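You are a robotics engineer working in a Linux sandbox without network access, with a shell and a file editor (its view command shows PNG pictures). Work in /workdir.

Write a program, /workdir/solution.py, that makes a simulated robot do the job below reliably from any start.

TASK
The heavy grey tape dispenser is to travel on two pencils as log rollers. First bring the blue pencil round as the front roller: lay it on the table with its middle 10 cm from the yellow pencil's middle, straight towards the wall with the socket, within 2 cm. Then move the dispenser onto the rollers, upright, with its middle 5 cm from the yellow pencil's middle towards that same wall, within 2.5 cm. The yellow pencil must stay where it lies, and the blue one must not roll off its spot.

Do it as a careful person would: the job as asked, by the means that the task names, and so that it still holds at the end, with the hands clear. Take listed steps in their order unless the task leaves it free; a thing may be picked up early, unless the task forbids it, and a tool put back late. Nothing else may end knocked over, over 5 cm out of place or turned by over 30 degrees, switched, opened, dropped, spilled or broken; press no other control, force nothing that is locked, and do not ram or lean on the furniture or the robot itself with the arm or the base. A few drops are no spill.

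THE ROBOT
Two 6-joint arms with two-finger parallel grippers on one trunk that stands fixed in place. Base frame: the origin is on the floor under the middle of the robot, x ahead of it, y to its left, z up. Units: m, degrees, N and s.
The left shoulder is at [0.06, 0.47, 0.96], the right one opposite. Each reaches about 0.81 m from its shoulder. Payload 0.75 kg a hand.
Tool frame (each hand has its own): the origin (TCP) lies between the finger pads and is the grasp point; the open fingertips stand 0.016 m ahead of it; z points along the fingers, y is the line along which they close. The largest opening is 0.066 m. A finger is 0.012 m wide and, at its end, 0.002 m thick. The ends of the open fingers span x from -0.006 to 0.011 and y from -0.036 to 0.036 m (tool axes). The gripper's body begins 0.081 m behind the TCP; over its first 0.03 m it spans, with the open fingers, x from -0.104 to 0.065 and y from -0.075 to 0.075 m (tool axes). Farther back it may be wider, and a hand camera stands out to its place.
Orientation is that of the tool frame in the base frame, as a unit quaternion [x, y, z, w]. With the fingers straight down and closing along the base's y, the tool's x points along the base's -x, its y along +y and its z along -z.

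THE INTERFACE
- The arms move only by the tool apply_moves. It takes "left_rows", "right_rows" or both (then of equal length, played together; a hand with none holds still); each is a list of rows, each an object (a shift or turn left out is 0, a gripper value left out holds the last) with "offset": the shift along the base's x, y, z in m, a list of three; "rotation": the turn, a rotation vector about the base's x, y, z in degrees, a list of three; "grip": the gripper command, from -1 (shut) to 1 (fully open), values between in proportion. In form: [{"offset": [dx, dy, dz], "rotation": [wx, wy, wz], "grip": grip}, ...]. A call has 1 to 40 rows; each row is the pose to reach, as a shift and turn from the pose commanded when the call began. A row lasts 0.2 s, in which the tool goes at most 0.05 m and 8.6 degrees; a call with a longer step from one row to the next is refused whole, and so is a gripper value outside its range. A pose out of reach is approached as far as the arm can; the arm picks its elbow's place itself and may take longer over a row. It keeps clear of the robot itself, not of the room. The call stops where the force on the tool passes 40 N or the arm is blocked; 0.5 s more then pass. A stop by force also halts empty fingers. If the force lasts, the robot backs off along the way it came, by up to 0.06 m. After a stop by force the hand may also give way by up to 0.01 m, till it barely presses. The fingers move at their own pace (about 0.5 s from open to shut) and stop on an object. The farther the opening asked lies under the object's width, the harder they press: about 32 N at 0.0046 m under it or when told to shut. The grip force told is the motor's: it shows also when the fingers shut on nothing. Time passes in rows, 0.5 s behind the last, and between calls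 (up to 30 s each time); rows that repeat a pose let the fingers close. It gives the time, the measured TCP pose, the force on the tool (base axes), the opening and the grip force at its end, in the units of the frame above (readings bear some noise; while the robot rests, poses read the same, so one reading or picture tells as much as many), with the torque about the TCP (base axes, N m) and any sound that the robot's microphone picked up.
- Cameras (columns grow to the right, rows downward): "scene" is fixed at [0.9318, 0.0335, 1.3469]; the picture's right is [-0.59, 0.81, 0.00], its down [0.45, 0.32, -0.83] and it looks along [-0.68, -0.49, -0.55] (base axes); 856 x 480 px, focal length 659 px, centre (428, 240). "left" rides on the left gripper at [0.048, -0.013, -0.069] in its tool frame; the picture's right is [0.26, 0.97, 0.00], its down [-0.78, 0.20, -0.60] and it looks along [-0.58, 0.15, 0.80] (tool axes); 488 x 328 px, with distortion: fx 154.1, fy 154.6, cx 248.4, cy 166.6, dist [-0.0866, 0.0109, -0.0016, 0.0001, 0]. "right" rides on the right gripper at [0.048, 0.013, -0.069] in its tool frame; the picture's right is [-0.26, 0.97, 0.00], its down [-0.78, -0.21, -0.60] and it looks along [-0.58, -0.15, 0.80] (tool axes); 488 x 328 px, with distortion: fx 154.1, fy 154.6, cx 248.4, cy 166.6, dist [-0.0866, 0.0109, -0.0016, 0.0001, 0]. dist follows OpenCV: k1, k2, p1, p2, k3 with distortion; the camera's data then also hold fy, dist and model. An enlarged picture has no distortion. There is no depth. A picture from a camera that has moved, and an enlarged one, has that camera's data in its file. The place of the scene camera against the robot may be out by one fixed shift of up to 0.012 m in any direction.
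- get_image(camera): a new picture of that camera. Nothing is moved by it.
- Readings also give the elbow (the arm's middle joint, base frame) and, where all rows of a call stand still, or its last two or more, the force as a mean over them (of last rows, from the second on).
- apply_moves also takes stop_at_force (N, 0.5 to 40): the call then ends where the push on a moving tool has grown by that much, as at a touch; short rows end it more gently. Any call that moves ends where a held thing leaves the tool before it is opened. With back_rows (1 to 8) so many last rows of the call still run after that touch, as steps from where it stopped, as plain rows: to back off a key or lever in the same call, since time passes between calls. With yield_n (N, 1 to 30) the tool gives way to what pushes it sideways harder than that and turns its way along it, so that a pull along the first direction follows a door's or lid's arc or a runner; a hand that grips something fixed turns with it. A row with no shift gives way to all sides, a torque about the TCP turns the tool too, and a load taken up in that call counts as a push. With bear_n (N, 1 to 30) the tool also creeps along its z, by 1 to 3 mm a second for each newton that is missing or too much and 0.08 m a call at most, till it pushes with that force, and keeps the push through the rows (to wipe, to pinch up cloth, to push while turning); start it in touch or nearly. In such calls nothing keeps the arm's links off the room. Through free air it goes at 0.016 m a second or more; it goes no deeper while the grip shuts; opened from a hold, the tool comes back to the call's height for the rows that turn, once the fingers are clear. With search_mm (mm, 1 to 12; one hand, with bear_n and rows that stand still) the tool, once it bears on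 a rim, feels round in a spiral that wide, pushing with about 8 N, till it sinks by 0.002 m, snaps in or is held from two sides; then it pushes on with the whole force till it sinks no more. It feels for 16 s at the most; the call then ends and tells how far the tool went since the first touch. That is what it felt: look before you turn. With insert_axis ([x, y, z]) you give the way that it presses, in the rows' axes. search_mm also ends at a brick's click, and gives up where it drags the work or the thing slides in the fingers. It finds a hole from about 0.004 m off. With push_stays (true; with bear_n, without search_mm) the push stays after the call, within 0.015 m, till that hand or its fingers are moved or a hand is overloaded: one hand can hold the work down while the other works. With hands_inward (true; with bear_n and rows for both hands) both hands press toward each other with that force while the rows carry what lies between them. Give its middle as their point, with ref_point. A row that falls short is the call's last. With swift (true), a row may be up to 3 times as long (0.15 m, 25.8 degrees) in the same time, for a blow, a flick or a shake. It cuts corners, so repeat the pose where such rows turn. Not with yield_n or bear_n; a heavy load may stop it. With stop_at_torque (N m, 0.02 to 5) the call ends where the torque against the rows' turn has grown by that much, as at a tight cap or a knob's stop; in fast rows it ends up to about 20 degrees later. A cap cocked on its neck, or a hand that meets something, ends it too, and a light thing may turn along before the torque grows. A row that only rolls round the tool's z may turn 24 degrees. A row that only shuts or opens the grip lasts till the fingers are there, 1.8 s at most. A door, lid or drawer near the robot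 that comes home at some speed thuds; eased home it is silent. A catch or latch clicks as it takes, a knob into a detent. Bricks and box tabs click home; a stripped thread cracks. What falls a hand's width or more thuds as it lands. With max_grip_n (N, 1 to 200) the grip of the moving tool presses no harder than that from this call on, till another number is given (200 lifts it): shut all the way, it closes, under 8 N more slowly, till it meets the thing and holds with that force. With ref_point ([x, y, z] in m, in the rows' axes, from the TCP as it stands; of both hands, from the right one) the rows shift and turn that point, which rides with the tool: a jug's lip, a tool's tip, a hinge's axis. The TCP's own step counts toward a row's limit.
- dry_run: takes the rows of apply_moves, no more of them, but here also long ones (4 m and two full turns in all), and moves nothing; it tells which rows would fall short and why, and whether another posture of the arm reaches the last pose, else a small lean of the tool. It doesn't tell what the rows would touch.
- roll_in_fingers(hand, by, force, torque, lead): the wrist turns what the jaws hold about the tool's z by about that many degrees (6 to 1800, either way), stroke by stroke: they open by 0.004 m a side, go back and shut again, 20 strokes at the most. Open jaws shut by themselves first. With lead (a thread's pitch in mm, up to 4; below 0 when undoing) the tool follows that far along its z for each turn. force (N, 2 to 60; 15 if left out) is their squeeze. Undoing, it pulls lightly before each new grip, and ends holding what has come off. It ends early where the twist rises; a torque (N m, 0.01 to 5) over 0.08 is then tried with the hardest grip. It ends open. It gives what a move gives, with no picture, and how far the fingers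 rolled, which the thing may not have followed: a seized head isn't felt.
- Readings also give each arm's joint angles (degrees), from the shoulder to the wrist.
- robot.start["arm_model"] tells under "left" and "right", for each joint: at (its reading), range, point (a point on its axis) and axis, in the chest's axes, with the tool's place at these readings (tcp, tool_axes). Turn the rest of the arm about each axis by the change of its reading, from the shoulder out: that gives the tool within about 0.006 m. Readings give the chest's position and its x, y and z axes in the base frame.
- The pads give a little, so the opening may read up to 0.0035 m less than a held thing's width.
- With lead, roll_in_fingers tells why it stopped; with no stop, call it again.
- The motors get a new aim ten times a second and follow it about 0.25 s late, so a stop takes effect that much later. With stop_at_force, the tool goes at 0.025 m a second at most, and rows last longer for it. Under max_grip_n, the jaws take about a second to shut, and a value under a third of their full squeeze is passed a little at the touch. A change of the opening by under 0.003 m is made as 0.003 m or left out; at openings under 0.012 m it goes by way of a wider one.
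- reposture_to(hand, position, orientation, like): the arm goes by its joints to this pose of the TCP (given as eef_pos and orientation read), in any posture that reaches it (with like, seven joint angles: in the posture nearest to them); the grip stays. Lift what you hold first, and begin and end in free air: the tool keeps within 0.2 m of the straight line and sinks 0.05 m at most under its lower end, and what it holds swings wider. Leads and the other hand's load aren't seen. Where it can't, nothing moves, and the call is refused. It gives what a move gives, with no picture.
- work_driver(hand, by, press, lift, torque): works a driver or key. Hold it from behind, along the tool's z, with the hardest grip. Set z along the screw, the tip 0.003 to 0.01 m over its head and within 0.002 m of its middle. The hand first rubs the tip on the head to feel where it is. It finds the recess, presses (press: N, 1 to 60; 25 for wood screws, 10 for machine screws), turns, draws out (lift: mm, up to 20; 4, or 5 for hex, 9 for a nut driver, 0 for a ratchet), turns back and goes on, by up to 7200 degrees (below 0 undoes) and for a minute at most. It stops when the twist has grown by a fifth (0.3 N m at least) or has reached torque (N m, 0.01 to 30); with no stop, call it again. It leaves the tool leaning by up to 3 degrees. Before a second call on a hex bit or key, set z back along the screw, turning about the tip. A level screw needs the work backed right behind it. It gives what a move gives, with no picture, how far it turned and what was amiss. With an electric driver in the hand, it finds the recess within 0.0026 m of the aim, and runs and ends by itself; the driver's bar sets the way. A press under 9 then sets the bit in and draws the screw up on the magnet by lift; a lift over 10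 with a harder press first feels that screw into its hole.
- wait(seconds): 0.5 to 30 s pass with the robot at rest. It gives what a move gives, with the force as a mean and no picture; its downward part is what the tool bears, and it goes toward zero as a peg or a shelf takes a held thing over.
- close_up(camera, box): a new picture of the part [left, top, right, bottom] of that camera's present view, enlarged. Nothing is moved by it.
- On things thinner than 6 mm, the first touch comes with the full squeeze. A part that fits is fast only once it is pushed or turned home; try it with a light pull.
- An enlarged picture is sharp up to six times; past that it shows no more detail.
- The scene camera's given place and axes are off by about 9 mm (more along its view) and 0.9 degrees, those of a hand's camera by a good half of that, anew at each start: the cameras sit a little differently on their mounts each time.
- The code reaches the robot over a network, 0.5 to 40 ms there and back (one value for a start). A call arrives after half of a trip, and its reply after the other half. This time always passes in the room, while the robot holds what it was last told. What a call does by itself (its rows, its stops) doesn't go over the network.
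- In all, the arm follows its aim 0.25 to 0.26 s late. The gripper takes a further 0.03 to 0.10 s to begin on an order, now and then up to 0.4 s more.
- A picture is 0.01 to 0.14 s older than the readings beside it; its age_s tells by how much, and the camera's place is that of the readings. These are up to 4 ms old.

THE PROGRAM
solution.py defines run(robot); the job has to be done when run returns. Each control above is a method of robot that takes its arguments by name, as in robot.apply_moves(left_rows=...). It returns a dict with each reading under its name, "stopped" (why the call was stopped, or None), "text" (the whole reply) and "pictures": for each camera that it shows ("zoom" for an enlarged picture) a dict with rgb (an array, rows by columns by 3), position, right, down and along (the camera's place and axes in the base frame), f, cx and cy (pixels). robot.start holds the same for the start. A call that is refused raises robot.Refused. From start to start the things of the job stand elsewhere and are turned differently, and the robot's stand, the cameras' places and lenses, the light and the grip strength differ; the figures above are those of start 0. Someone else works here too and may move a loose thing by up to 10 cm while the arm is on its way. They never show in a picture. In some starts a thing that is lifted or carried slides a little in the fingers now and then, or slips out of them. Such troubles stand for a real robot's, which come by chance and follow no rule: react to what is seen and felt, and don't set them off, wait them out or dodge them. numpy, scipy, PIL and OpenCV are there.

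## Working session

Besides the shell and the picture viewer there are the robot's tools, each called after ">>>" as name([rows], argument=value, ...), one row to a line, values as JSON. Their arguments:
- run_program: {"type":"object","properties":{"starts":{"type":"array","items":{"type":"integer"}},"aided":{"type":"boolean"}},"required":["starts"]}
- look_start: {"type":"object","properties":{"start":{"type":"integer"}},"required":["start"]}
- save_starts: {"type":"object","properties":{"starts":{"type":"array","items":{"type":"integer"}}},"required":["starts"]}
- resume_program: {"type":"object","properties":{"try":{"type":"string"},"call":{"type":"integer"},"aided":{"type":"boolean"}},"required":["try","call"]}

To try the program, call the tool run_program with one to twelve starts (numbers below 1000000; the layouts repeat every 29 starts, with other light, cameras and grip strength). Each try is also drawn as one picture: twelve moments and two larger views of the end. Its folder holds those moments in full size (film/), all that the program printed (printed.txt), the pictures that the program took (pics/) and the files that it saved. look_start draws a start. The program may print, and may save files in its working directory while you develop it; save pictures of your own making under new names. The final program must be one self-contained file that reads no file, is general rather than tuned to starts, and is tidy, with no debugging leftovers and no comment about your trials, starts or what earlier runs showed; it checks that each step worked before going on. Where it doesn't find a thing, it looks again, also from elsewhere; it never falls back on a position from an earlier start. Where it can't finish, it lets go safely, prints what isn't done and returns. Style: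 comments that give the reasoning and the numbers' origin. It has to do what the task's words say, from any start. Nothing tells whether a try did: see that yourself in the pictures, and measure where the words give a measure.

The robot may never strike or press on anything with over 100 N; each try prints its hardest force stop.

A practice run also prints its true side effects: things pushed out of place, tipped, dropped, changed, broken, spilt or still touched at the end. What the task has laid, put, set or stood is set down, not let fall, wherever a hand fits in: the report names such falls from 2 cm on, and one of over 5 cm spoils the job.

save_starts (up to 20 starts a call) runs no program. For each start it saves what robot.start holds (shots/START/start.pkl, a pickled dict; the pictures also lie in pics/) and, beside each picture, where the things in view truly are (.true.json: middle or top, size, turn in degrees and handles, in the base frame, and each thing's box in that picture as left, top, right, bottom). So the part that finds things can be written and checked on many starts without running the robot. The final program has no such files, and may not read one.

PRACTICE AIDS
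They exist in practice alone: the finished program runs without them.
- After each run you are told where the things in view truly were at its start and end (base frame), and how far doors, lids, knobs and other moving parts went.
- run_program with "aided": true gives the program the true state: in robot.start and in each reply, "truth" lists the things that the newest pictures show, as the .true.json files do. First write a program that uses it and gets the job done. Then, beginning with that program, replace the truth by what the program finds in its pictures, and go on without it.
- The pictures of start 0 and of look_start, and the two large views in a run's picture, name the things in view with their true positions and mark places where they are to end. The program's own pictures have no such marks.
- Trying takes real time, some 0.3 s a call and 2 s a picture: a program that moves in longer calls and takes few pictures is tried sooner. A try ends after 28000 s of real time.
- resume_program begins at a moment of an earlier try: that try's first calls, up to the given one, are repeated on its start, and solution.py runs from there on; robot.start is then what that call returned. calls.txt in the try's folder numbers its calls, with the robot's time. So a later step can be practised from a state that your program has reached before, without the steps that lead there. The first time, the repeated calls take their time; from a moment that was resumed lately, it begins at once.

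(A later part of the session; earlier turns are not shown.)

View /workdir/runs/025_start2020/film.png

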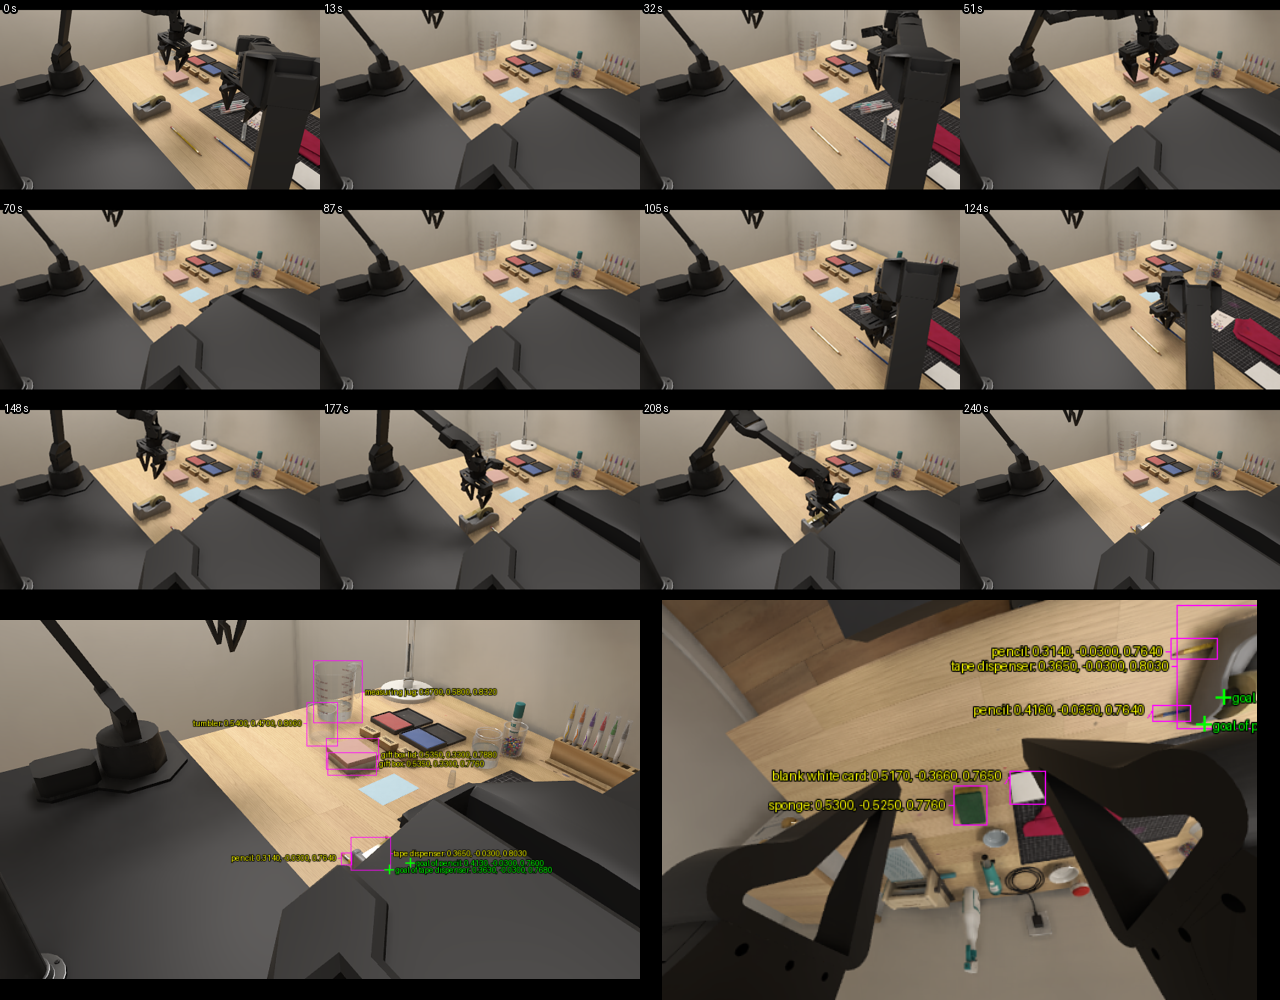

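View /workdir/runs/025_start1131/film.png

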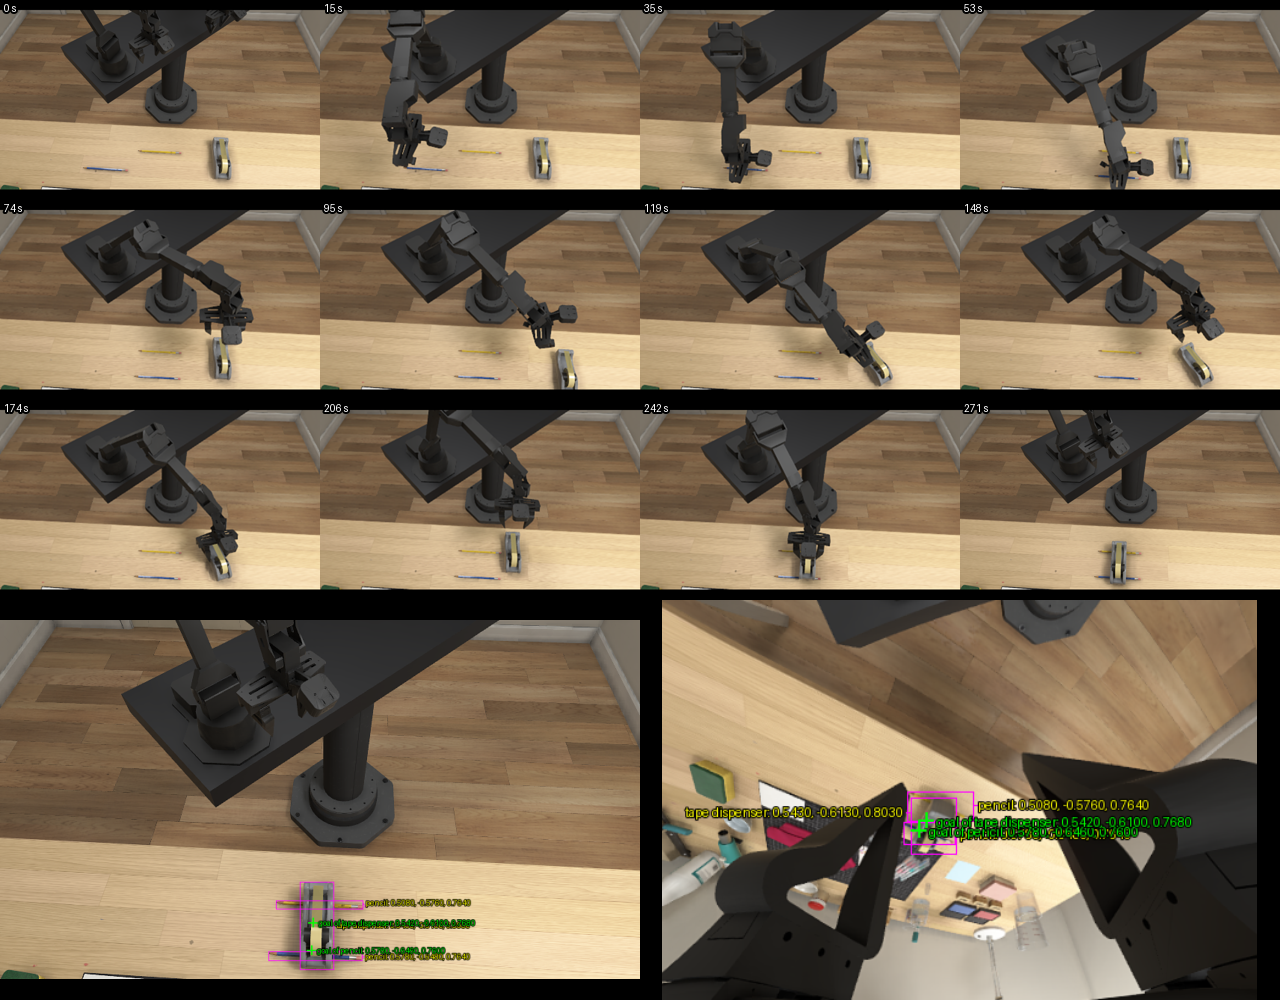

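>>> run_program(starts=[3017,3019,3021,3022,3024,3025,3027,3028,3030,3031,3033,3034])

```text
start 3017: the program ran to its end; ended at 150 s after 156 calls; force stops 0; side effects: none; picture: runs/026_start3017/film.png
truly, at the start (base frame, m): pencil middle [0.401, -0.181, 0.764], turned -90.0 degrees; table front strip top [0.325, -0.17, 0.76], turned -90.0 degrees; tape dispenser middle [0.343, 0.127, 0.796], turned 0.0 degrees; pencil middle [0.321, -0.034, 0.764], turned -90.0 degrees; water brush middle [0.514, -0.119, 0.772], turned 147.0 degrees; blue card middle [0.535, 0.185, 0.76], its own corners [[0.476, 0.222, 0.76], [0.481, 0.14, 0.76], [0.594, 0.148, 0.76], [0.589, 0.23, 0.76]], 100% lying open; pen cap middle [0.546, 0.0, 0.771], turned -103.0 degrees; blank white card middle [0.517, -0.366, 0.765], its own corners [[0.475, -0.422, 0.765], [0.557, -0.423, 0.765], [0.559, -0.31, 0.765], [0.477, -0.309, 0.765]], 100% lying open; pen cap middle [0.56, 0.025, 0.771], turned -95.0 degrees; brush head middle [0.57, -0.078, 0.772], turned 151.0 degrees; harbour brush pen middle [0.588, 0.03, 0.77], turned -105.0 degrees; lagoon brush pen middle [0.606, 0.037, 0.77], turned 72.0 degrees; gift box lid middle [0.535, 0.33, 0.788], turned -94.0 degrees; flamingo card middle [0.619, -0.098, 0.765], its own corners [[0.557, -0.065, 0.765], [0.568, -0.147, 0.765], [0.68, -0.131, 0.765], [0.669, -0.05, 0.765]], 100% lying open; terry cloth middle [0.644, -0.268, 0.772], its own corners [[0.656, -0.173, 0.768], [0.629, -0.319, 0.768], [0.631, -0.402, 0.772], [0.604, -0.191, 0.781]], 52% lying open; melon brush pen middle [0.599, -0.014, 0.77], turned -103.0 degrees
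truly, at the end (base frame, m): pencil middle [0.422, -0.036, 0.764], turned -90.0 degrees; table front strip top [0.325, -0.17, 0.76], turned -90.0 degrees; tape dispenser middle [0.374, -0.037, 0.803], turned -1.0 degrees; pencil middle [0.321, -0.035, 0.764], turned -90.0 degrees; tumbler middle [0.54, 0.47, 0.806], turned -90.0 degrees; sponge middle [0.53, -0.525, 0.776]; blank white card middle [0.517, -0.366, 0.765], its own corners [[0.475, -0.422, 0.765], [0.557, -0.423, 0.765], [0.559, -0.31, 0.765], [0.477, -0.309, 0.765]], 100% lying open; gift box lid middle [0.535, 0.33, 0.788], turned -94.0 degrees
Done.

start 3019: the program ran to its end; ended at 158 s after 176 calls; force stops 0; side effects: none; picture: runs/026_start3019/film.png
truly, at the start (base frame, m): pencil middle [0.396, -0.111, 0.764], turned -90.0 degrees; table front strip top [0.325, -0.07, 0.76], turned -90.0 degrees; tape dispenser middle [0.341, 0.205, 0.796], turned 0.0 degrees; pencil middle [0.301, 0.068, 0.764], turned -90.0 degrees; pen cap middle [0.536, 0.146, 0.771], turned -105.0 degrees; pen cap middle [0.553, 0.154, 0.771], turned 72.0 degrees; pen cap middle [0.546, 0.1, 0.771], turned -103.0 degrees; blue card middle [0.535, 0.285, 0.76], its own corners [[0.476, 0.322, 0.76], [0.481, 0.24, 0.76], [0.594, 0.248, 0.76], [0.589, 0.33, 0.76]], 100% lying open; water brush middle [0.514, -0.019, 0.772], turned 147.0 degrees; pen cap middle [0.56, 0.125, 0.771], turned -95.0 degrees; pen cap middle [0.556, 0.111, 0.771], turned 74.0 degrees; harbour brush pen middle [0.589, 0.13, 0.77], turned -105.0 degrees; lagoon brush pen middle [0.606, 0.137, 0.77], turned 72.0 degrees; brush head middle [0.57, 0.022, 0.772], turned 151.0 degrees; melon brush pen middle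 [0.599, 0.086, 0.77], turned -103.0 degrees; foxglove brush pen middle [0.613, 0.11, 0.77], turned -95.0 degrees
truly, at the end (base frame, m): pencil middle [0.404, 0.065, 0.764], turned -90.0 degrees; table front strip top [0.325, -0.07, 0.76], turned -90.0 degrees; tape dispenser middle [0.359, 0.07, 0.803], turned -1.0 degrees; pencil middle [0.302, 0.067, 0.764], turned -90.0 degrees; gift box lid middle [0.535, 0.43, 0.788], turned -94.0 degrees; gift box middle [0.535, 0.43, 0.776], turned -94.0 degrees; tumbler middle [0.54, 0.57, 0.806], turned -90.0 degrees; sponge middle [0.53, -0.425, 0.776]; blue card middle [0.535, 0.285, 0.76], its own corners [[0.476, 0.322, 0.76], [0.481, 0.24, 0.76], [0.594, 0.248, 0.76], [0.589, 0.33, 0.76]], 100% lying open; blank white card middle [0.517, -0.266, 0.765], its own corners [[0.475, -0.322, 0.765], [0.557, -0.323, 0.765], [0.559, -0.21, 0.765], [0.477, -0.209, 0.765]], 100% lying open
Setback: the dispenser has been moved
Done.

start 3021: the program ran to its end; ended at 147 s after 157 calls; force stops 0; side effects: none; picture: runs/026_start3021/film.png
truly, at the start (base frame, m): pencil middle [0.478, -0.151, 0.764], turned -90.0 degrees; table front strip top [0.375, -0.22, 0.76], turned -90.0 degrees; tape dispenser middle [0.349, 0.167, 0.796], turned 0.0 degrees; pencil middle [0.38, -0.051, 0.764], turned -90.0 degrees; blue card middle [0.585, 0.135, 0.76], its own corners [[0.526, 0.172, 0.76], [0.531, 0.09, 0.76], [0.644, 0.098, 0.76], [0.639, 0.18, 0.76]], 100% lying open; water brush middle [0.564, -0.169, 0.772], turned 147.0 degrees; gift box lid middle [0.585, 0.28, 0.788], turned -94.0 degrees; gift box middle [0.585, 0.28, 0.776], turned -94.0 degrees; brush head middle [0.62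, -0.128, 0.772], turned 151.0 degrees; harbour brush pen middle [0.638, -0.02, 0.77], turned -105.0 degrees; lagoon brush pen middle [0.656, -0.012, 0.77], turned 72.0 degrees; melon brush pen middle [0.649, -0.064, 0.77], turned -103.0 degrees; foxglove brush pen middle [0.663, -0.04, 0.77], turned -95.0 degrees; rosehip brush pen middle [0.659, -0.052, 0.77], turned 74.0 degrees; flamingo card middle [0.669, -0.148, 0.765], its own corners [[0.607, -0.115, 0.765], [0.618, -0.196, 0.765], [0.73, -0.181, 0.765], [0.719, -0.1, 0.765]], 100% lying open; blank white card middle [0.567, -0.416, 0.765], its own corners [[0.525, -0.472, 0.765], [0.607, -0.473, 0.765], [0.609, -0.36, 0.765], [0.527, -0.359, 0.765]], 100% lying open
truly, at the end (base frame, m): pencil middle [0.485, -0.053, 0.764], turned -90.0 degrees; table front strip top [0.375, -0.22, 0.76], turned -90.0 degrees; tape dispenser middle [0.432, -0.05, 0.803], turned -2.0 degrees; pencil middle [0.382, -0.052, 0.764], turned -90.0 degrees; tumbler middle [0.59, 0.42, 0.806], turned -90.0 degrees; blank white card middle [0.567, -0.416, 0.765], its own corners [[0.525, -0.472, 0.765], [0.607, -0.473, 0.765], [0.609, -0.36, 0.765], [0.527, -0.359, 0.765]], 100% lying open; sponge middle [0.58, -0.575, 0.776]; gift box lid middle [0.585, 0.28, 0.788], turned -94.0 degrees
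Setback: the dispenser has been moved
Done.

start 3022: the program ran to its end; ended at 170 s after 204 calls; force stops 0; side effects: none; picture: runs/026_start3022/film.png
truly, at the start (base frame, m): pencil middle [0.401, -0.209, 0.764], turned -90.0 degrees; table front strip top [0.325, -0.17, 0.76], turned -90.0 degrees; tape dispenser middle [0.366, 0.213, 0.796], turned 0.0 degrees; pencil middle [0.326, -0.005, 0.764], turned -90.0 degrees; water brush middle [0.514, -0.119, 0.772], turned 147.0 degrees; blue card middle [0.535, 0.185, 0.76], its own corners [[0.476, 0.222, 0.76], [0.481, 0.14, 0.76], [0.594, 0.148, 0.76], [0.589, 0.23, 0.76]], 100% lying open; pen cap middle [0.536, 0.046, 0.771], turned -105.0 degrees; gift box lid middle [0.535, 0.33, 0.788], turned -94.0 degrees; blank white card middle [0.517, -0.366, 0.765], its own corners [[0.475, -0.422, 0.765], [0.557, -0.423, 0.765], [0.559, -0.31, 0.765], [0.477, -0.309, 0.765]], 100% lying open; brush head middle [0.57, -0.078, 0.772], turned 151.0 degrees; pen cap middle [0.553, 0.054, 0.771], turned 72.0 degrees; gift box middle [0.535, 0.33, 0.776], turned -94.0 degrees; pen cap middle [0.56, 0.025, 0.771], turned -95.0 degrees; pen cap middle [0.556, 0.011, 0.771], turned 74.0 degrees; pen cap middle [0.546, 0.0, 0.771], turned -103.0 degrees; flamingo card middle [0.619, -0.098, 0.765], its own corners [[0.557, -0.065, 0.765], [0.568, -0.147, 0.765], [0.68, -0.131, 0.765], [0.669, -0.05, 0.765]], 100% lying open
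truly, at the end (base frame, m): pencil middle [0.426, -0.007, 0.764], turned -90.0 degrees; table front strip top [0.325, -0.17, 0.76], turned -90.0 degrees; tape dispenser middle [0.376, -0.007, 0.803], turned 0.0 degrees; pencil middle [0.327, -0.005, 0.764], turned -90.0 degrees; tumbler middle [0.54, 0.47, 0.806], turned -90.0 degrees; sponge middle [0.53, -0.525, 0.776]; blank white card middle [0.517, -0.366, 0.765], its own corners [[0.475, -0.422, 0.765], [0.557, -0.423, 0.765], [0.559, -0.31, 0.765], [0.477, -0.309, 0.765]], 100% lying open; gift box lid middle [0.535, 0.33, 0.788], turned -94.0 degrees; gift box middle [0.535, 0.33, 0.776], turned -94.0 degrees; measuring jug middle [0.67, 0.58, 0.832], turned 10.0 degrees
Setback: the dispenser has been moved
Done.

start 3024: the program ran to its end; ended at 177 s after 188 calls; force stops 0; side effects: none; picture: runs/026_start3024/film.png
truly, at the start (base frame, m): pencil middle [0.393, -0.201, 0.764], turned -90.0 degrees; table front strip top [0.325, -0.17, 0.76], turned -90.0 degrees; tape dispenser middle [0.387, 0.115, 0.796], turned 0.0 degrees; pencil middle [0.295, -0.014, 0.764], turned -90.0 degrees; pen cap middle [0.536, 0.046, 0.771], turned -105.0 degrees; blue card middle [0.535, 0.185, 0.76], its own corners [[0.476, 0.222, 0.76], [0.481, 0.14, 0.76], [0.594, 0.148, 0.76], [0.589, 0.23, 0.76]], 100% lying open; pen cap middle [0.553, 0.054, 0.771], turned 72.0 degrees; harbour brush pen middle [0.588, 0.03, 0.77], turned -105.0 degrees; gift box lid middle [0.535, 0.33, 0.788], turned -94.0 degrees; lagoon brush pen middle [0.606, 0.037, 0.77], turned 72.0 degrees; gift box middle [0.535, 0.33, 0.776], turned -94.0 degrees; melon brush pen middle [0.599, -0.014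, 0.77], turned -103.0 degrees; water brush middle [0.514, -0.119, 0.772], turned 147.0 degrees; brush head middle [0.57, -0.078, 0.772], turned 151.0 degrees; rubber stamp middle [0.655, 0.26, 0.772], turned -96.0 degrees; flamingo card middle [0.619, -0.098, 0.765], its own corners [[0.557, -0.065, 0.765], [0.568, -0.147, 0.765], [0.68, -0.131, 0.765], [0.669, -0.05, 0.765]], 100% lying open
truly, at the end (base frame, m): pencil middle [0.402, -0.019, 0.764], turned -90.0 degrees; table front strip top [0.325, -0.17, 0.76], turned -90.0 degrees; tape dispenser middle [0.349, -0.013, 0.803], turned 0.0 degrees; pencil middle [0.296, -0.015, 0.764], turned -90.0 degrees; tumbler middle [0.54, 0.47, 0.806], turned -90.0 degrees; sponge middle [0.53, -0.525, 0.776]; blank white card middle [0.517, -0.366, 0.765], its own corners [[0.475, -0.422, 0.765], [0.557, -0.423, 0.765], [0.559, -0.31, 0.765], [0.477, -0.309, 0.765]], 100% lying open; gift box lid middle [0.535, 0.33, 0.788], turned -94.0 degrees; gift box middle [0.535, 0.33, 0.776], turned -94.0 degrees
Done.

start 3025: the program ran to its end; ended at 171 s after 196 calls; force stops 0; side effects: none; picture: runs/026_start3025/film.png
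truly, at the start (base frame, m): pencil middle [0.415, -0.186, 0.764], turned -90.0 degrees; table front strip top [0.325, -0.22, 0.76], turned -90.0 degrees; tape dispenser middle [0.287, 0.078, 0.796], turned 0.0 degrees; pencil middle [0.319, -0.05, 0.764], turned -90.0 degrees; pen cap middle [0.536, -0.004, 0.771], turned -105.0 degrees; water brush middle [0.514, -0.169, 0.772], turned 147.0 degrees; blue card middle [0.535, 0.135, 0.76], its own corners [[0.476, 0.172, 0.76], [0.481, 0.09, 0.76], [0.594, 0.098, 0.76], [0.589, 0.18, 0.76]], 100% lying open; pen cap middle [0.553, 0.004, 0.771], turned 72.0 degrees; pen cap middle [0.546, -0.05, 0.771], turned -103.0 degrees; pen cap middle [0.56, -0.025, 0.771], turned -95.0 degrees; pen cap middle [0.556, -0.039, 0.771], turned 74.0 degrees; brush head middle [0.57, -0.128, 0.772], turned 151.0 degrees; gift box lid middle [0.535, 0.28, 0.788], turned -94.0 degrees; harbour brush pen middle [0.588, -0.02, 0.77], turned -105.0 degrees; lagoon brush pen middle [0.606, -0.013, 0.77], turned 72.0 degrees; gift box middle [0.535, 0.28, 0.776], turned -94.0 degrees
truly, at the end (base frame, m): pencil middle [0.421, -0.052, 0.764], turned -89.0 degrees; table front strip top [0.325, -0.22, 0.76], turned -90.0 degrees; tape dispenser middle [0.37, -0.054, 0.803], turned -1.0 degrees; pencil middle [0.32, -0.05, 0.764], turned -90.0 degrees; blank white card middle [0.517, -0.416, 0.765], its own corners [[0.475, -0.472, 0.765], [0.557, -0.473, 0.765], [0.559, -0.36, 0.765], [0.477, -0.359, 0.765]], 100% lying open; sponge middle [0.53, -0.575, 0.776]; gift box lid middle [0.535, 0.28, 0.788], turned -94.0 degrees; gift box middle [0.535, 0.28, 0.776], turned -94.0 degrees; measuring jug middle [0.67, 0.53, 0.832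], turned 10.0 degrees
Done.

start 3027: the program ran to its end; ended at 159 s after 167 calls; force stops 0; side effects: none; picture: runs/026_start3027/film.png
truly, at the start (base frame, m): pencil middle [0.406, -0.164, 0.764], turned -90.0 degrees; table front strip top [0.325, -0.17, 0.76], turned -90.0 degrees; tape dispenser middle [0.378, 0.112, 0.796], turned 0.0 degrees; pencil middle [0.317, -0.027, 0.764], turned -90.0 degrees; water brush middle [0.514, -0.119, 0.772], turned 147.0 degrees; blue card middle [0.535, 0.185, 0.76], its own corners [[0.476, 0.222, 0.76], [0.481, 0.14, 0.76], [0.594, 0.148, 0.76], [0.589, 0.23, 0.76]], 100% lying open; harbour brush pen middle [0.588, 0.03, 0.77], turned -105.0 degrees; brush head middle [0.57, -0.078, 0.772], turned 151.0 degrees; lagoon brush pen middle [0.606, 0.037, 0.77], turned 72.0 degrees; gift box lid middle [0.535, 0.33, 0.788], turned -94.0 degrees; melon brush pen middle [0.599, -0.014, 0.77], turned -103.0 degrees; foxglove brush pen middle [0.613, 0.01, 0.77], turned -95.0 degrees; rosehip brush pen middle [0.609, -0.003, 0.77], turned 74.0 degrees; gift box middle [0.535, 0.33, 0.776], turned -94.0 degrees; blank white card middle [0.517, -0.366, 0.765], its own corners [[0.475, -0.422, 0.765], [0.557, -0.423, 0.765], [0.559, -0.31, 0.765], [0.477, -0.309, 0.765]], 100% lying open; flamingo card middle [0.619, -0.098, 0.765], its own corners [[0.557, -0.065, 0.765], [0.568, -0.147, 0.765], [0.68, -0.131, 0.765], [0.669, -0.05, 0.765]], 100% lying open
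truly, at the end (base frame, m): pencil middle [0.417, -0.023, 0.764], turned -91.0 degrees; table front strip top [0.325, -0.17, 0.76], turned -90.0 degrees; tape dispenser middle [0.364, -0.027, 0.803], turned 1.0 degrees; pencil middle [0.317, -0.027, 0.764], turned -90.0 degrees; tumbler middle [0.54, 0.47, 0.806], turned -90.0 degrees; sponge middle [0.53, -0.525, 0.776]; blank white card middle [0.517, -0.366, 0.765], its own corners [[0.475, -0.422, 0.765], [0.557, -0.423, 0.765], [0.559, -0.31, 0.765], [0.477, -0.309, 0.765]], 100% lying open; gift box lid middle [0.535, 0.33, 0.788], turned -94.0 degrees; gift box middle [0.535, 0.33, 0.776], turned -94.0 degrees
Setback: the dispenser has been moved
Done.

start 3028: the program ran to its end; ended at 182 s after 200 calls; force stops 0; side effects: none; picture: runs/026_start3028/film.png
truly, at the start (base frame, m): pencil middle [0.43, -0.058, 0.764], turned -90.0 degrees; table front strip top [0.325, -0.12, 0.76], turned -90.0 degrees; tape dispenser middle [0.373, 0.167, 0.796], turned 0.0 degrees; pencil middle [0.33, 0.03, 0.764], turned -90.0 degrees; water brush middle [0.514, -0.069, 0.772], turned 147.0 degrees; brush head middle [0.57, -0.028, 0.772], turned 151.0 degrees; pen cap middle [0.546, 0.05, 0.771], turned -103.0 degrees; blue card middle [0.535, 0.235, 0.76], its own corners [[0.476, 0.272, 0.76], [0.481, 0.19, 0.76], [0.594, 0.198, 0.76], [0.589, 0.28, 0.76]], 100% lying open; pen cap middle [0.536, 0.096, 0.771], turned -105.0 degrees; pen cap middle [0.556, 0.061, 0.771], turned 74.0 degrees; pen cap middle [0.553, 0.104, 0.771], turned 72.0 degrees; blank white card middle [0.517, -0.316, 0.765], its own corners [[0.475, -0.372, 0.765], [0.557, -0.373, 0.765], [0.559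, -0.26, 0.765], [0.477, -0.259, 0.765]], 100% lying open; pen cap middle [0.56, 0.075, 0.771], turned -95.0 degrees; gift box lid middle [0.535, 0.38, 0.788], turned -94.0 degrees; flamingo card middle [0.619, -0.048, 0.765], its own corners [[0.557, -0.015, 0.765], [0.568, -0.097, 0.765], [0.68, -0.081, 0.765], [0.669, 0.0, 0.765]], 100% lying open; melon brush pen middle [0.599, 0.036, 0.77], turned -103.0 degrees
truly, at the end (base frame, m): pencil middle [0.427, 0.032, 0.764], turned -90.0 degrees; table front strip top [0.325, -0.12, 0.76], turned -90.0 degrees; tape dispenser middle [0.384, 0.031, 0.803], turned 0.0 degrees; pencil middle [0.331, 0.029, 0.764], turned -90.0 degrees; tumbler middle [0.54, 0.52, 0.806], turned -90.0 degrees; gift box lid middle [0.535, 0.38, 0.788], turned -94.0 degrees; sponge middle [0.53, -0.475, 0.776]; gift box middle [0.535, 0.38, 0.776], turned -94.0 degrees; blank white card middle [0.517, -0.316, 0.765], its own corners [[0.475, -0.372, 0.765], [0.557, -0.373, 0.765], [0.559, -0.26, 0.765], [0.477, -0.259, 0.765]], 100% lying open
Setback: the blue pencil is no longer under the hand
Done.

start 3030: the program ran to its end; ended at 156 s after 164 calls; force stops 0; side effects: none; picture: runs/026_start3030/film.png
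truly, at the start (base frame, m): pencil middle [0.402, -0.218, 0.764], turned -90.0 degrees; table front strip top [0.325, -0.17, 0.76], turned -90.0 degrees; tape dispenser middle [0.369, 0.176, 0.796], turned 0.0 degrees; pencil middle [0.311, -0.003, 0.764], turned -90.0 degrees; water brush middle [0.514, -0.119, 0.772], turned 147.0 degrees; brush head middle [0.57, -0.078, 0.772], turned 151.0 degrees; blue card middle [0.535, 0.185, 0.76], its own corners [[0.476, 0.222, 0.76], [0.481, 0.14, 0.76], [0.594, 0.148, 0.76], [0.589, 0.23, 0.76]], 100% lying open; gift box lid middle [0.535, 0.33, 0.788], turned -94.0 degrees; pen cap middle [0.546, 0.0, 0.771], turned -103.0 degrees; blank white card middle [0.517, -0.366, 0.765], its own corners [[0.475, -0.422, 0.765], [0.557, -0.423, 0.765], [0.559, -0.31, 0.765], [0.477, -0.309, 0.765]], 100% lying open; pen cap middle [0.536, 0.046, 0.771], turned -105.0 degrees; pen cap middle [0.556, 0.011, 0.771], turned 74.0 degrees; gift box middle [0.535, 0.33, 0.776], turned -94.0 degrees; flamingo card middle [0.619, -0.098, 0.765], its own corners [[0.557, -0.065, 0.765], [0.568, -0.147, 0.765], [0.68, -0.131, 0.765], [0.669, -0.05, 0.765]], 100% lying open; pen cap middle [0.553, 0.054, 0.771], turned 72.0 degrees; pen cap middle [0.56, 0.025, 0.771], turned -95.0 degrees
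truly, at the end (base frame, m): pencil middle [0.41, -0.002, 0.764], turned -91.0 degrees; table front strip top [0.325, -0.17, 0.76], turned -90.0 degrees; tape dispenser middle [0.362, -0.005, 0.803], turned 0.0 degrees; pencil middle [0.311, -0.003, 0.764], turned -90.0 degrees; tumbler middle [0.54, 0.47, 0.806], turned -90.0 degrees; sponge middle [0.53, -0.525, 0.776]; gift box lid middle [0.535, 0.33, 0.788], turned -94.0 degrees; blank white card middle [0.517, -0.366, 0.765], its own corners [[0.475, -0.422, 0.765], [0.557, -0.423, 0.765], [0.559, -0.31, 0.765], [0.477, -0.309, 0.765]], 100% lying open; gift box middle [0.535, 0.33, 0.776], turned -94.0 degrees; measuring jug middle [0.67, 0.58, 0.832], turned 10.0 degrees
Done.

start 3031: the program ran to its end; ended at 135 s after 147 calls; force stops 0; side effects: none; picture: runs/026_start3031/film.png
truly, at the start (base frame, m): pencil middle [0.409, -0.186, 0.764], turned -90.0 degrees; table front strip top [0.325, -0.17, 0.76], turned -90.0 degrees; tape dispenser middle [0.338, 0.16, 0.796], turned 0.0 degrees; pencil middle [0.321, 0.001, 0.764], turned -90.0 degrees; blue card middle [0.535, 0.185, 0.76], its own corners [[0.476, 0.222, 0.76], [0.481, 0.14, 0.76], [0.594, 0.148, 0.76], [0.589, 0.23, 0.76]], 100% lying open; gift box lid middle [0.535, 0.33, 0.788], turned -94.0 degrees; pen cap middle [0.536, 0.046, 0.771], turned -105.0 degrees; water brush middle [0.514, -0.119, 0.772], turned 147.0 degrees; gift box middle [0.535, 0.33, 0.776], turned -94.0 degrees; pen cap middle [0.553, 0.054, 0.771], turned 72.0 degrees; pen cap middle [0.56, 0.025, 0.771], turned -95.0 degrees; pen cap middle [0.556, 0.011, 0.771], turned 74.0 degrees; pen cap middle [0.546, 0.0, 0.771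], turned -103.0 degrees; brush head middle [0.57, -0.078, 0.772], turned 151.0 degrees; harbour brush pen middle [0.588, 0.03, 0.77], turned -105.0 degrees; blank white card middle [0.517, -0.366, 0.765], its own corners [[0.475, -0.422, 0.765], [0.557, -0.423, 0.765], [0.559, -0.31, 0.765], [0.477, -0.309, 0.765]], 100% lying open
truly, at the end (base frame, m): pencil middle [0.421, 0.0, 0.764], turned -91.0 degrees; table front strip top [0.325, -0.17, 0.76], turned -90.0 degrees; tape dispenser middle [0.369, -0.002, 0.803], turned 1.0 degrees; pencil middle [0.318, 0.001, 0.764], turned -91.0 degrees; tumbler middle [0.54, 0.47, 0.806], turned -90.0 degrees; sponge middle [0.53, -0.525, 0.776]; blank white card middle [0.517, -0.366, 0.765], its own corners [[0.475, -0.422, 0.765], [0.557, -0.423, 0.765], [0.559, -0.31, 0.765], [0.477, -0.309, 0.765]], 100% lying open; gift box lid middle [0.535, 0.33, 0.788], turned -94.0 degrees; gift box middle [0.535, 0.33, 0.776], turned -94.0 degrees
Done.

start 3033: the program ran to its end; ended at 313 s after 288 calls; force stops 0; side effects: none; picture: runs/026_start3033/film.png
truly, at the start (base frame, m): pencil middle [0.391, -0.187, 0.764], turned -90.0 degrees; table front strip top [0.325, -0.17, 0.76], turned -90.0 degrees; tape dispenser middle [0.331, 0.199, 0.796], turned 0.0 degrees; pencil middle [0.33, -0.02, 0.764], turned -90.0 degrees; blue card middle [0.535, 0.185, 0.76], its own corners [[0.476, 0.222, 0.76], [0.481, 0.14, 0.76], [0.594, 0.148, 0.76], [0.589, 0.23, 0.76]], 100% lying open; gift box lid middle [0.535, 0.33, 0.788], turned -94.0 degrees; pen cap middle [0.536, 0.046, 0.771], turned -105.0 degrees; pen cap middle [0.553, 0.054, 0.771], turned 72.0 degrees; gift box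 middle [0.535, 0.33, 0.776], turned -94.0 degrees; pen cap middle [0.56, 0.025, 0.771], turned -95.0 degrees; pen cap middle [0.556, 0.011, 0.771], turned 74.0 degrees; pen cap middle [0.546, 0.0, 0.771], turned -103.0 degrees; water brush middle [0.514, -0.119, 0.772], turned 147.0 degrees; harbour brush pen middle [0.588, 0.03, 0.77], turned -105.0 degrees; lagoon brush pen middle [0.606, 0.038, 0.77], turned 72.0 degrees; water brush cap middle [0.66, 0.115, 0.78], turned -90.0 degrees
truly, at the end (base frame, m): pencil middle [0.425, -0.022, 0.764], turned -90.0 degrees; table front strip top [0.325, -0.17, 0.76], turned -90.0 degrees; tape dispenser middle [0.385, -0.021, 0.803], turned 0.0 degrees; pencil middle [0.331, -0.021, 0.764], turned -90.0 degrees; tumbler middle [0.54, 0.47, 0.806], turned -90.0 degrees; sponge middle [0.53, -0.525, 0.776]; gift box lid middle [0.535, 0.33, 0.788], turned -94.0 degrees; blank white card middle [0.517, -0.366, 0.765], its own corners [[0.475, -0.422, 0.765], [0.557, -0.423, 0.765], [0.559, -0.31, 0.765], [0.477, -0.309, 0.765]], 100% lying open; gift box middle [0.535, 0.33, 0.776], turned -94.0 degrees; measuring jug middle [0.67, 0.58, 0.832], turned 10.0 degrees
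Setback: the dispenser has been moved
Setback: the dispenser has slid in the fingers
Setback: the dispenser has slid in the fingers
Done.

start 3034: the program ran to its end; ended at 161 s after 179 calls; force stops 0; side effects: none; picture: runs/026_start3034/film.png
truly, at the start (base frame, m): pencil middle [0.446, -0.159, 0.764], turned -90.0 degrees; table front strip top [0.375, -0.22, 0.76], turned -90.0 degrees; tape dispenser middle [0.396, 0.137, 0.796], turned 0.0 degrees; pencil middle [0.375, -0.053, 0.764], turned -90.0 degrees; blue card middle [0.585, 0.135, 0.76], its own corners [[0.526, 0.172, 0.76], [0.531, 0.09, 0.76], [0.644, 0.098, 0.76], [0.639, 0.18, 0.76]], 100% lying open; gift box lid middle [0.585, 0.28, 0.788], turned -94.0 degrees; gift box middle [0.585, 0.28, 0.776], turned -94.0 degrees; water brush middle [0.564, -0.169, 0.772], turned 147.0 degrees; tumbler middle [0.59, 0.42, 0.806], turned -90.0 degrees; harbour brush pen middle [0.638, -0.02, 0.77], turned -105.0 degrees; rubber stamp middle [0.705, 0.21, 0.772], turned -96.0 degrees; lagoon brush pen middle [0.656, -0.013, 0.77], turned 72.0 degrees; rubber stamp middle [0.705, 0.285, 0.772], turned -91.0 degrees; foxglove brush pen middle [0.663, -0.04, 0.77], turned -95.0 degrees; melon brush pen middle [0.649, -0.064, 0.77], turned -103.0 degrees; rosehip brush pen middle [0.659, -0.053, 0.77], turned 74.0 degrees
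truly, at the end (base frame, m): pencil middle [0.476, -0.054, 0.764], turned -90.0 degrees; table front strip top [0.375, -0.22, 0.76], turned -90.0 degrees; tape dispenser middle [0.429, -0.054, 0.803], turned -2.0 degrees; pencil middle [0.376, -0.055, 0.764], turned -90.0 degrees; blank white card middle [0.567, -0.416, 0.765], its own corners [[0.525, -0.472, 0.765], [0.607, -0.473, 0.765], [0.609, -0.36, 0.765], [0.527, -0.359, 0.765]], 100% lying open; sponge middle [0.58, -0.575, 0.776]; gift box lid middle [0.585, 0.28, 0.788], turned -94.0 degrees
Setback: the dispenser has been moved
Done.
```

View /workdir/runs/026_start3028/film.png

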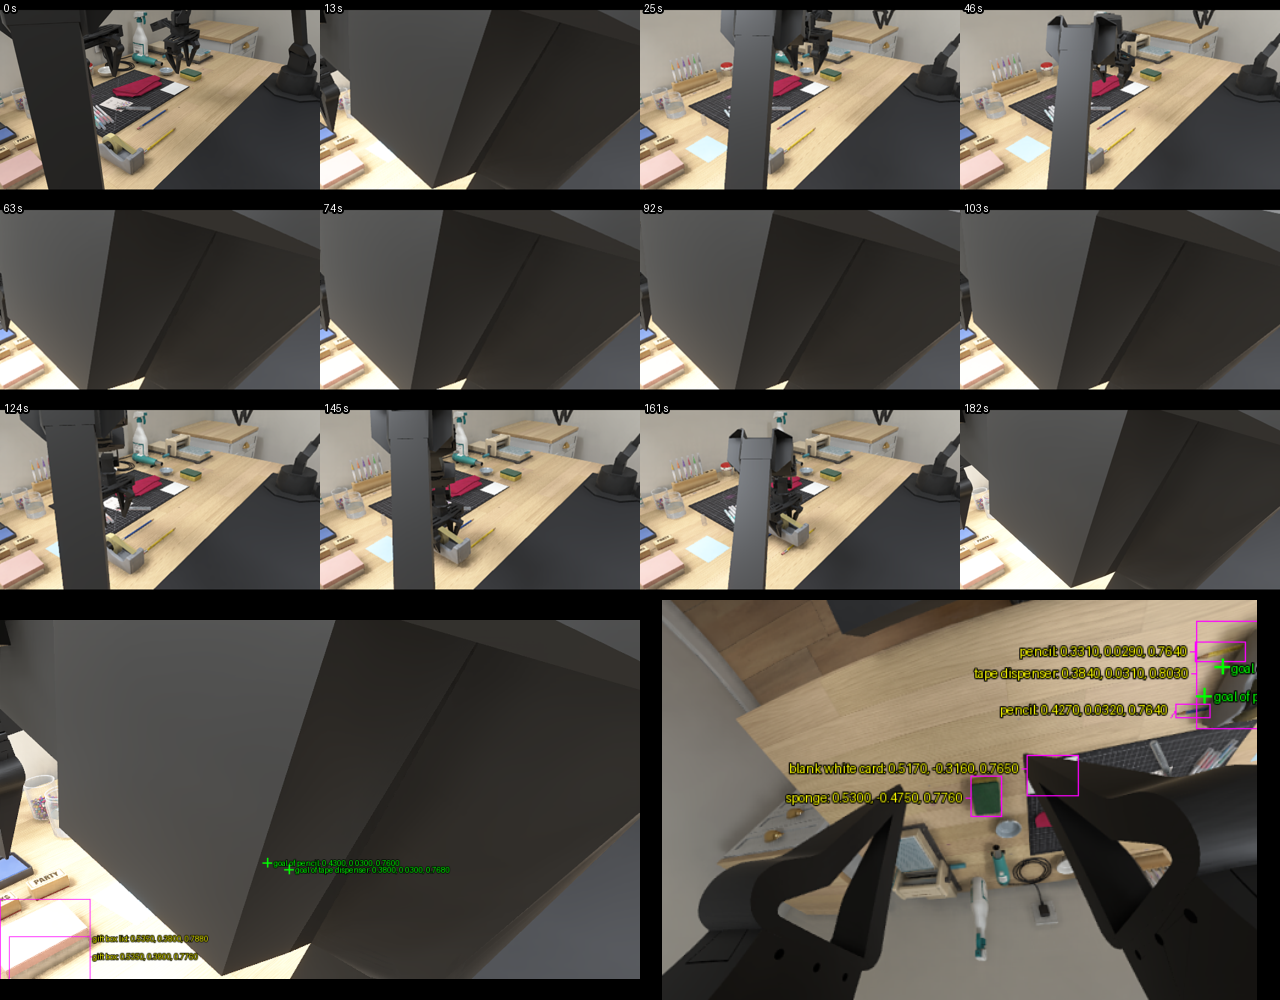

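View /workdir/runs/026_start3033/film.png

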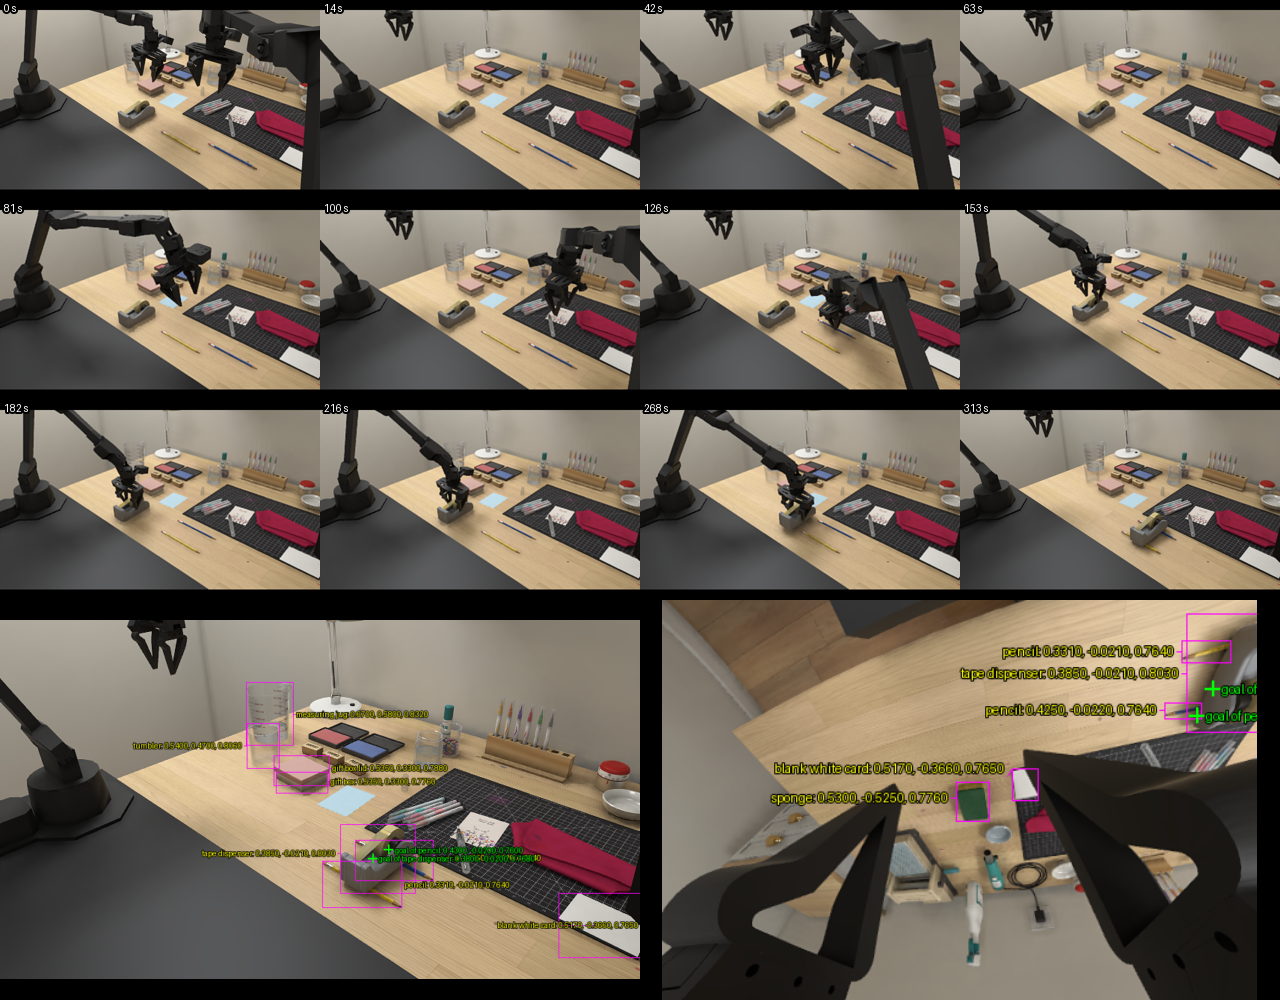

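```bash
cd /workdir && ls runs/026_start3028/pics | grep png | head -50 | tr '\n' ' '; sed -n 1,50p runs/026_start3028/calls.txt | tr '\n' ';'
```

```text
000_left.png 000_right.png 000_scene.png 004_scene.png 005_zoom.png 006_zoom.png 007_zoom.png 009_zoom.png 010_zoom.png 011_zoom.png 012_zoom.png 013_zoom.png 014_zoom.png 015_zoom.png 016_zoom.png 017_zoom.png 018_zoom.png 019_zoom.png 020_zoom.png 021_zoom.png 022_zoom.png 023_zoom.png 024_zoom.png 025_zoom.png 026_zoom.png 027_zoom.png 028_zoom.png 029_zoom.png 032_zoom.png 033_zoom.png 034_zoom.png 035_zoom.png 036_zoom.png 037_zoom.png 039_zoom.png 040_zoom.png 041_zoom.png 042_zoom.png 044_zoom.png 045_zoom.png 046_zoom.png 049_zoom.png 052_left.png 053_zoom.png 054_zoom.png 055_zoom.png 059_right.png 060_zoom.png 061_zoom.png 062_zoom.png 1 3.0 s apply_moves;2 7.0 s apply_moves;3 7.0 s get_image;4 7.8 s close_up;5 8.5 s close_up;6 13.0 s close_up;7 13.4 s close_up;8 13.5 s close_up;9 13.6 s close_up;10 13.6 s close_up;11 13.7 s close_up;12 13.7 s close_up;13 13.8 s close_up;14 13.8 s close_up;15 13.9 s close_up;16 13.9 s close_up;17 14.0 s close_up;18 14.0 s close_up;19 14.1 s close_up;20 14.1 s close_up;21 14.2 s close_up;22 14.2 s close_up;23 14.3 s close_up;24 14.3 s close_up;25 14.4 s close_up;26 14.5 s close_up;27 14.5 s close_up;28 18.9 s apply_moves;29 18.9 s close_up;30 19.1 s close_up;31 19.2 s close_up;32 21.1 s close_up;33 22.9 s close_up;34 24.8 s close_up;35 26.1 s close_up;36 28.0 s close_up;37 28.6 s close_up;38 30.6 s close_up;39 32.5 s close_up;40 34.1 s close_up;41 34.2 s close_up;42 39.6 s apply_moves;43 39.7 s close_up;44 45.9 s apply_moves;45 45.9 s get_image;46 45.9 s close_up;47 46.0 s close_up;48 46.0 s close_up;49 51.2 s apply_moves;50 55.8 s apply_moves;
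```

```bash
cd /workdir && cmp solution.py final_v2.py && sed -n 1,100p runs/026_start3033/calls.txt | awk '{printf "%s:%s:%s ", $1,$2,substr($4,1,2)}'; echo; ls runs/026_start3033/pics | grep png | head -90 | tr '\n' ' '; cat runs/026_start3033/pics/005_zoom.json
```

```text
1:3.4:ap 2:7.2:ap 3:7.2:ge 4:7.7:cl 5:8.1:cl 6:12.2:cl 7:14.4:cl 8:15.9:cl 9:18.0:cl 10:20.0:cl 11:21.4:cl 12:23.3:cl 13:25.2:cl 14:27.1:cl 15:28.5:cl 16:30.1:cl 17:32.1:cl 18:33.4:cl 19:34.7:cl 20:36.4:cl 21:42.4:ap 22:42.4:cl 23:44.3:cl 24:50.8:ap 25:55.4:ap 26:55.4:cl 27:56.5:cl 28:63.0:ap 29:67.5:ap 30:67.6:cl 31:68.9:cl 32:75.2:ap 33:80.6:ap 34:80.6:cl 35:82.4:cl 36:86.8:ap 37:86.8:cl 38:92.9:ap 39:97.5:ap 40:97.5:ge 41:97.6:cl 42:97.8:cl 43:97.9:cl 44:99.8:ap 45:99.8:ge 46:99.9:cl 47:100.0:cl 48:100.2:cl 49:103.2:ap 50:103.3:ge 51:103.3:cl 52:105.0:ap 53:105.0:ge 54:105.0:cl 55:107.1:ap 56:108.1:ap 57:109.0:ap 58:110.0:ap 59:110.9:ap 60:111.9:ap 61:113.4:ap 62:114.7:ap 63:116.3:ap 64:117.8:ap 65:119.4:ap 66:120.9:ap 67:122.5:ap 68:123.8:ap 69:124.8:ap 70:125.7:ap 71:126.6:ap 72:127.6:ap 73:128.5:ap 74:129.4:ap 75:131.4:ap 76:132.8:ap 77:134.3:ap 78:135.6:ap 79:137.0:ap 80:138.3:ap 81:138.3:ge 82:138.4:cl 83:138.5:cl 84:138.7:cl 85:139.1:cl 86:145.1:ap 87:148.3:ap 88:148.3:ge 89:148.4:cl 90:148.5:cl 91:148.6:cl 92:151.0:ap 93:151.0:ge 94:151.1:cl 95:153.0:ap 96:153.0:cl 97:155.2:ap 98:156.6:ap 99:158.1:ap 100:158.2:cl 
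000_left.png 000_right.png 000_scene.png 004_scene.png 005_zoom.png 006_zoom.png 007_zoom.png 008_zoom.png 010_zoom.png 011_zoom.png 012_zoom.png 014_zoom.png 015_zoom.png 016_zoom.png 018_zoom.png 019_zoom.png 020_zoom.png 021_zoom.png 023_zoom.png 024_zoom.png 025_zoom.png 028_zoom.png 029_zoom.png 033_zoom.png 034_zoom.png 039_zoom.png 040_zoom.png 046_zoom.png 047_zoom.png 050_zoom.png 054_right.png 055_zoom.png 056_zoom.png 057_zoom.png 060_right.png 061_zoom.png 062_zoom.png 063_zoom.png 065_right.png 066_zoom.png 068_right.png 069_zoom.png 101_right.png 102_zoom.png 103_zoom.png 104_zoom.png 105_zoom.png 109_left.png 110_zoom.png 111_zoom.png 112_zoom.png 114_left.png 115_zoom.png 118_zoom.png 122_zoom.png 123_zoom.png 124_zoom.png 126_zoom.png 127_zoom.png 128_zoom.png 131_zoom.png 133_zoom.png 135_zoom.png 143_left.png 146_left.png 158_zoom.png 159_zoom.png 160_zoom.png 163_zoom.png 164_zoom.png 165_zoom.png 167_zoom.png 169_zoom.png 171_zoom.png 179_left.png 182_left.png 184_left.png 186_left.png 188_left.png 191_left.png 203_zoom.png 204_zoom.png 205_zoom.png 207_zoom.png 208_zoom.png 209_zoom.png 211_zoom.png 213_zoom.png 215_zoom.png 223_left.png {"position": [-0.2013, -0.4442, 1.3306], "right": [0.6915, -0.7224, 0.0], "down": [-0.3815, -0.3652, -0.8491], "along": [0.6134, 0.5872, -0.5282], "f": 2453.6, "cx": 219.6, "cy": -204.7, "age_s": 0.109}
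```

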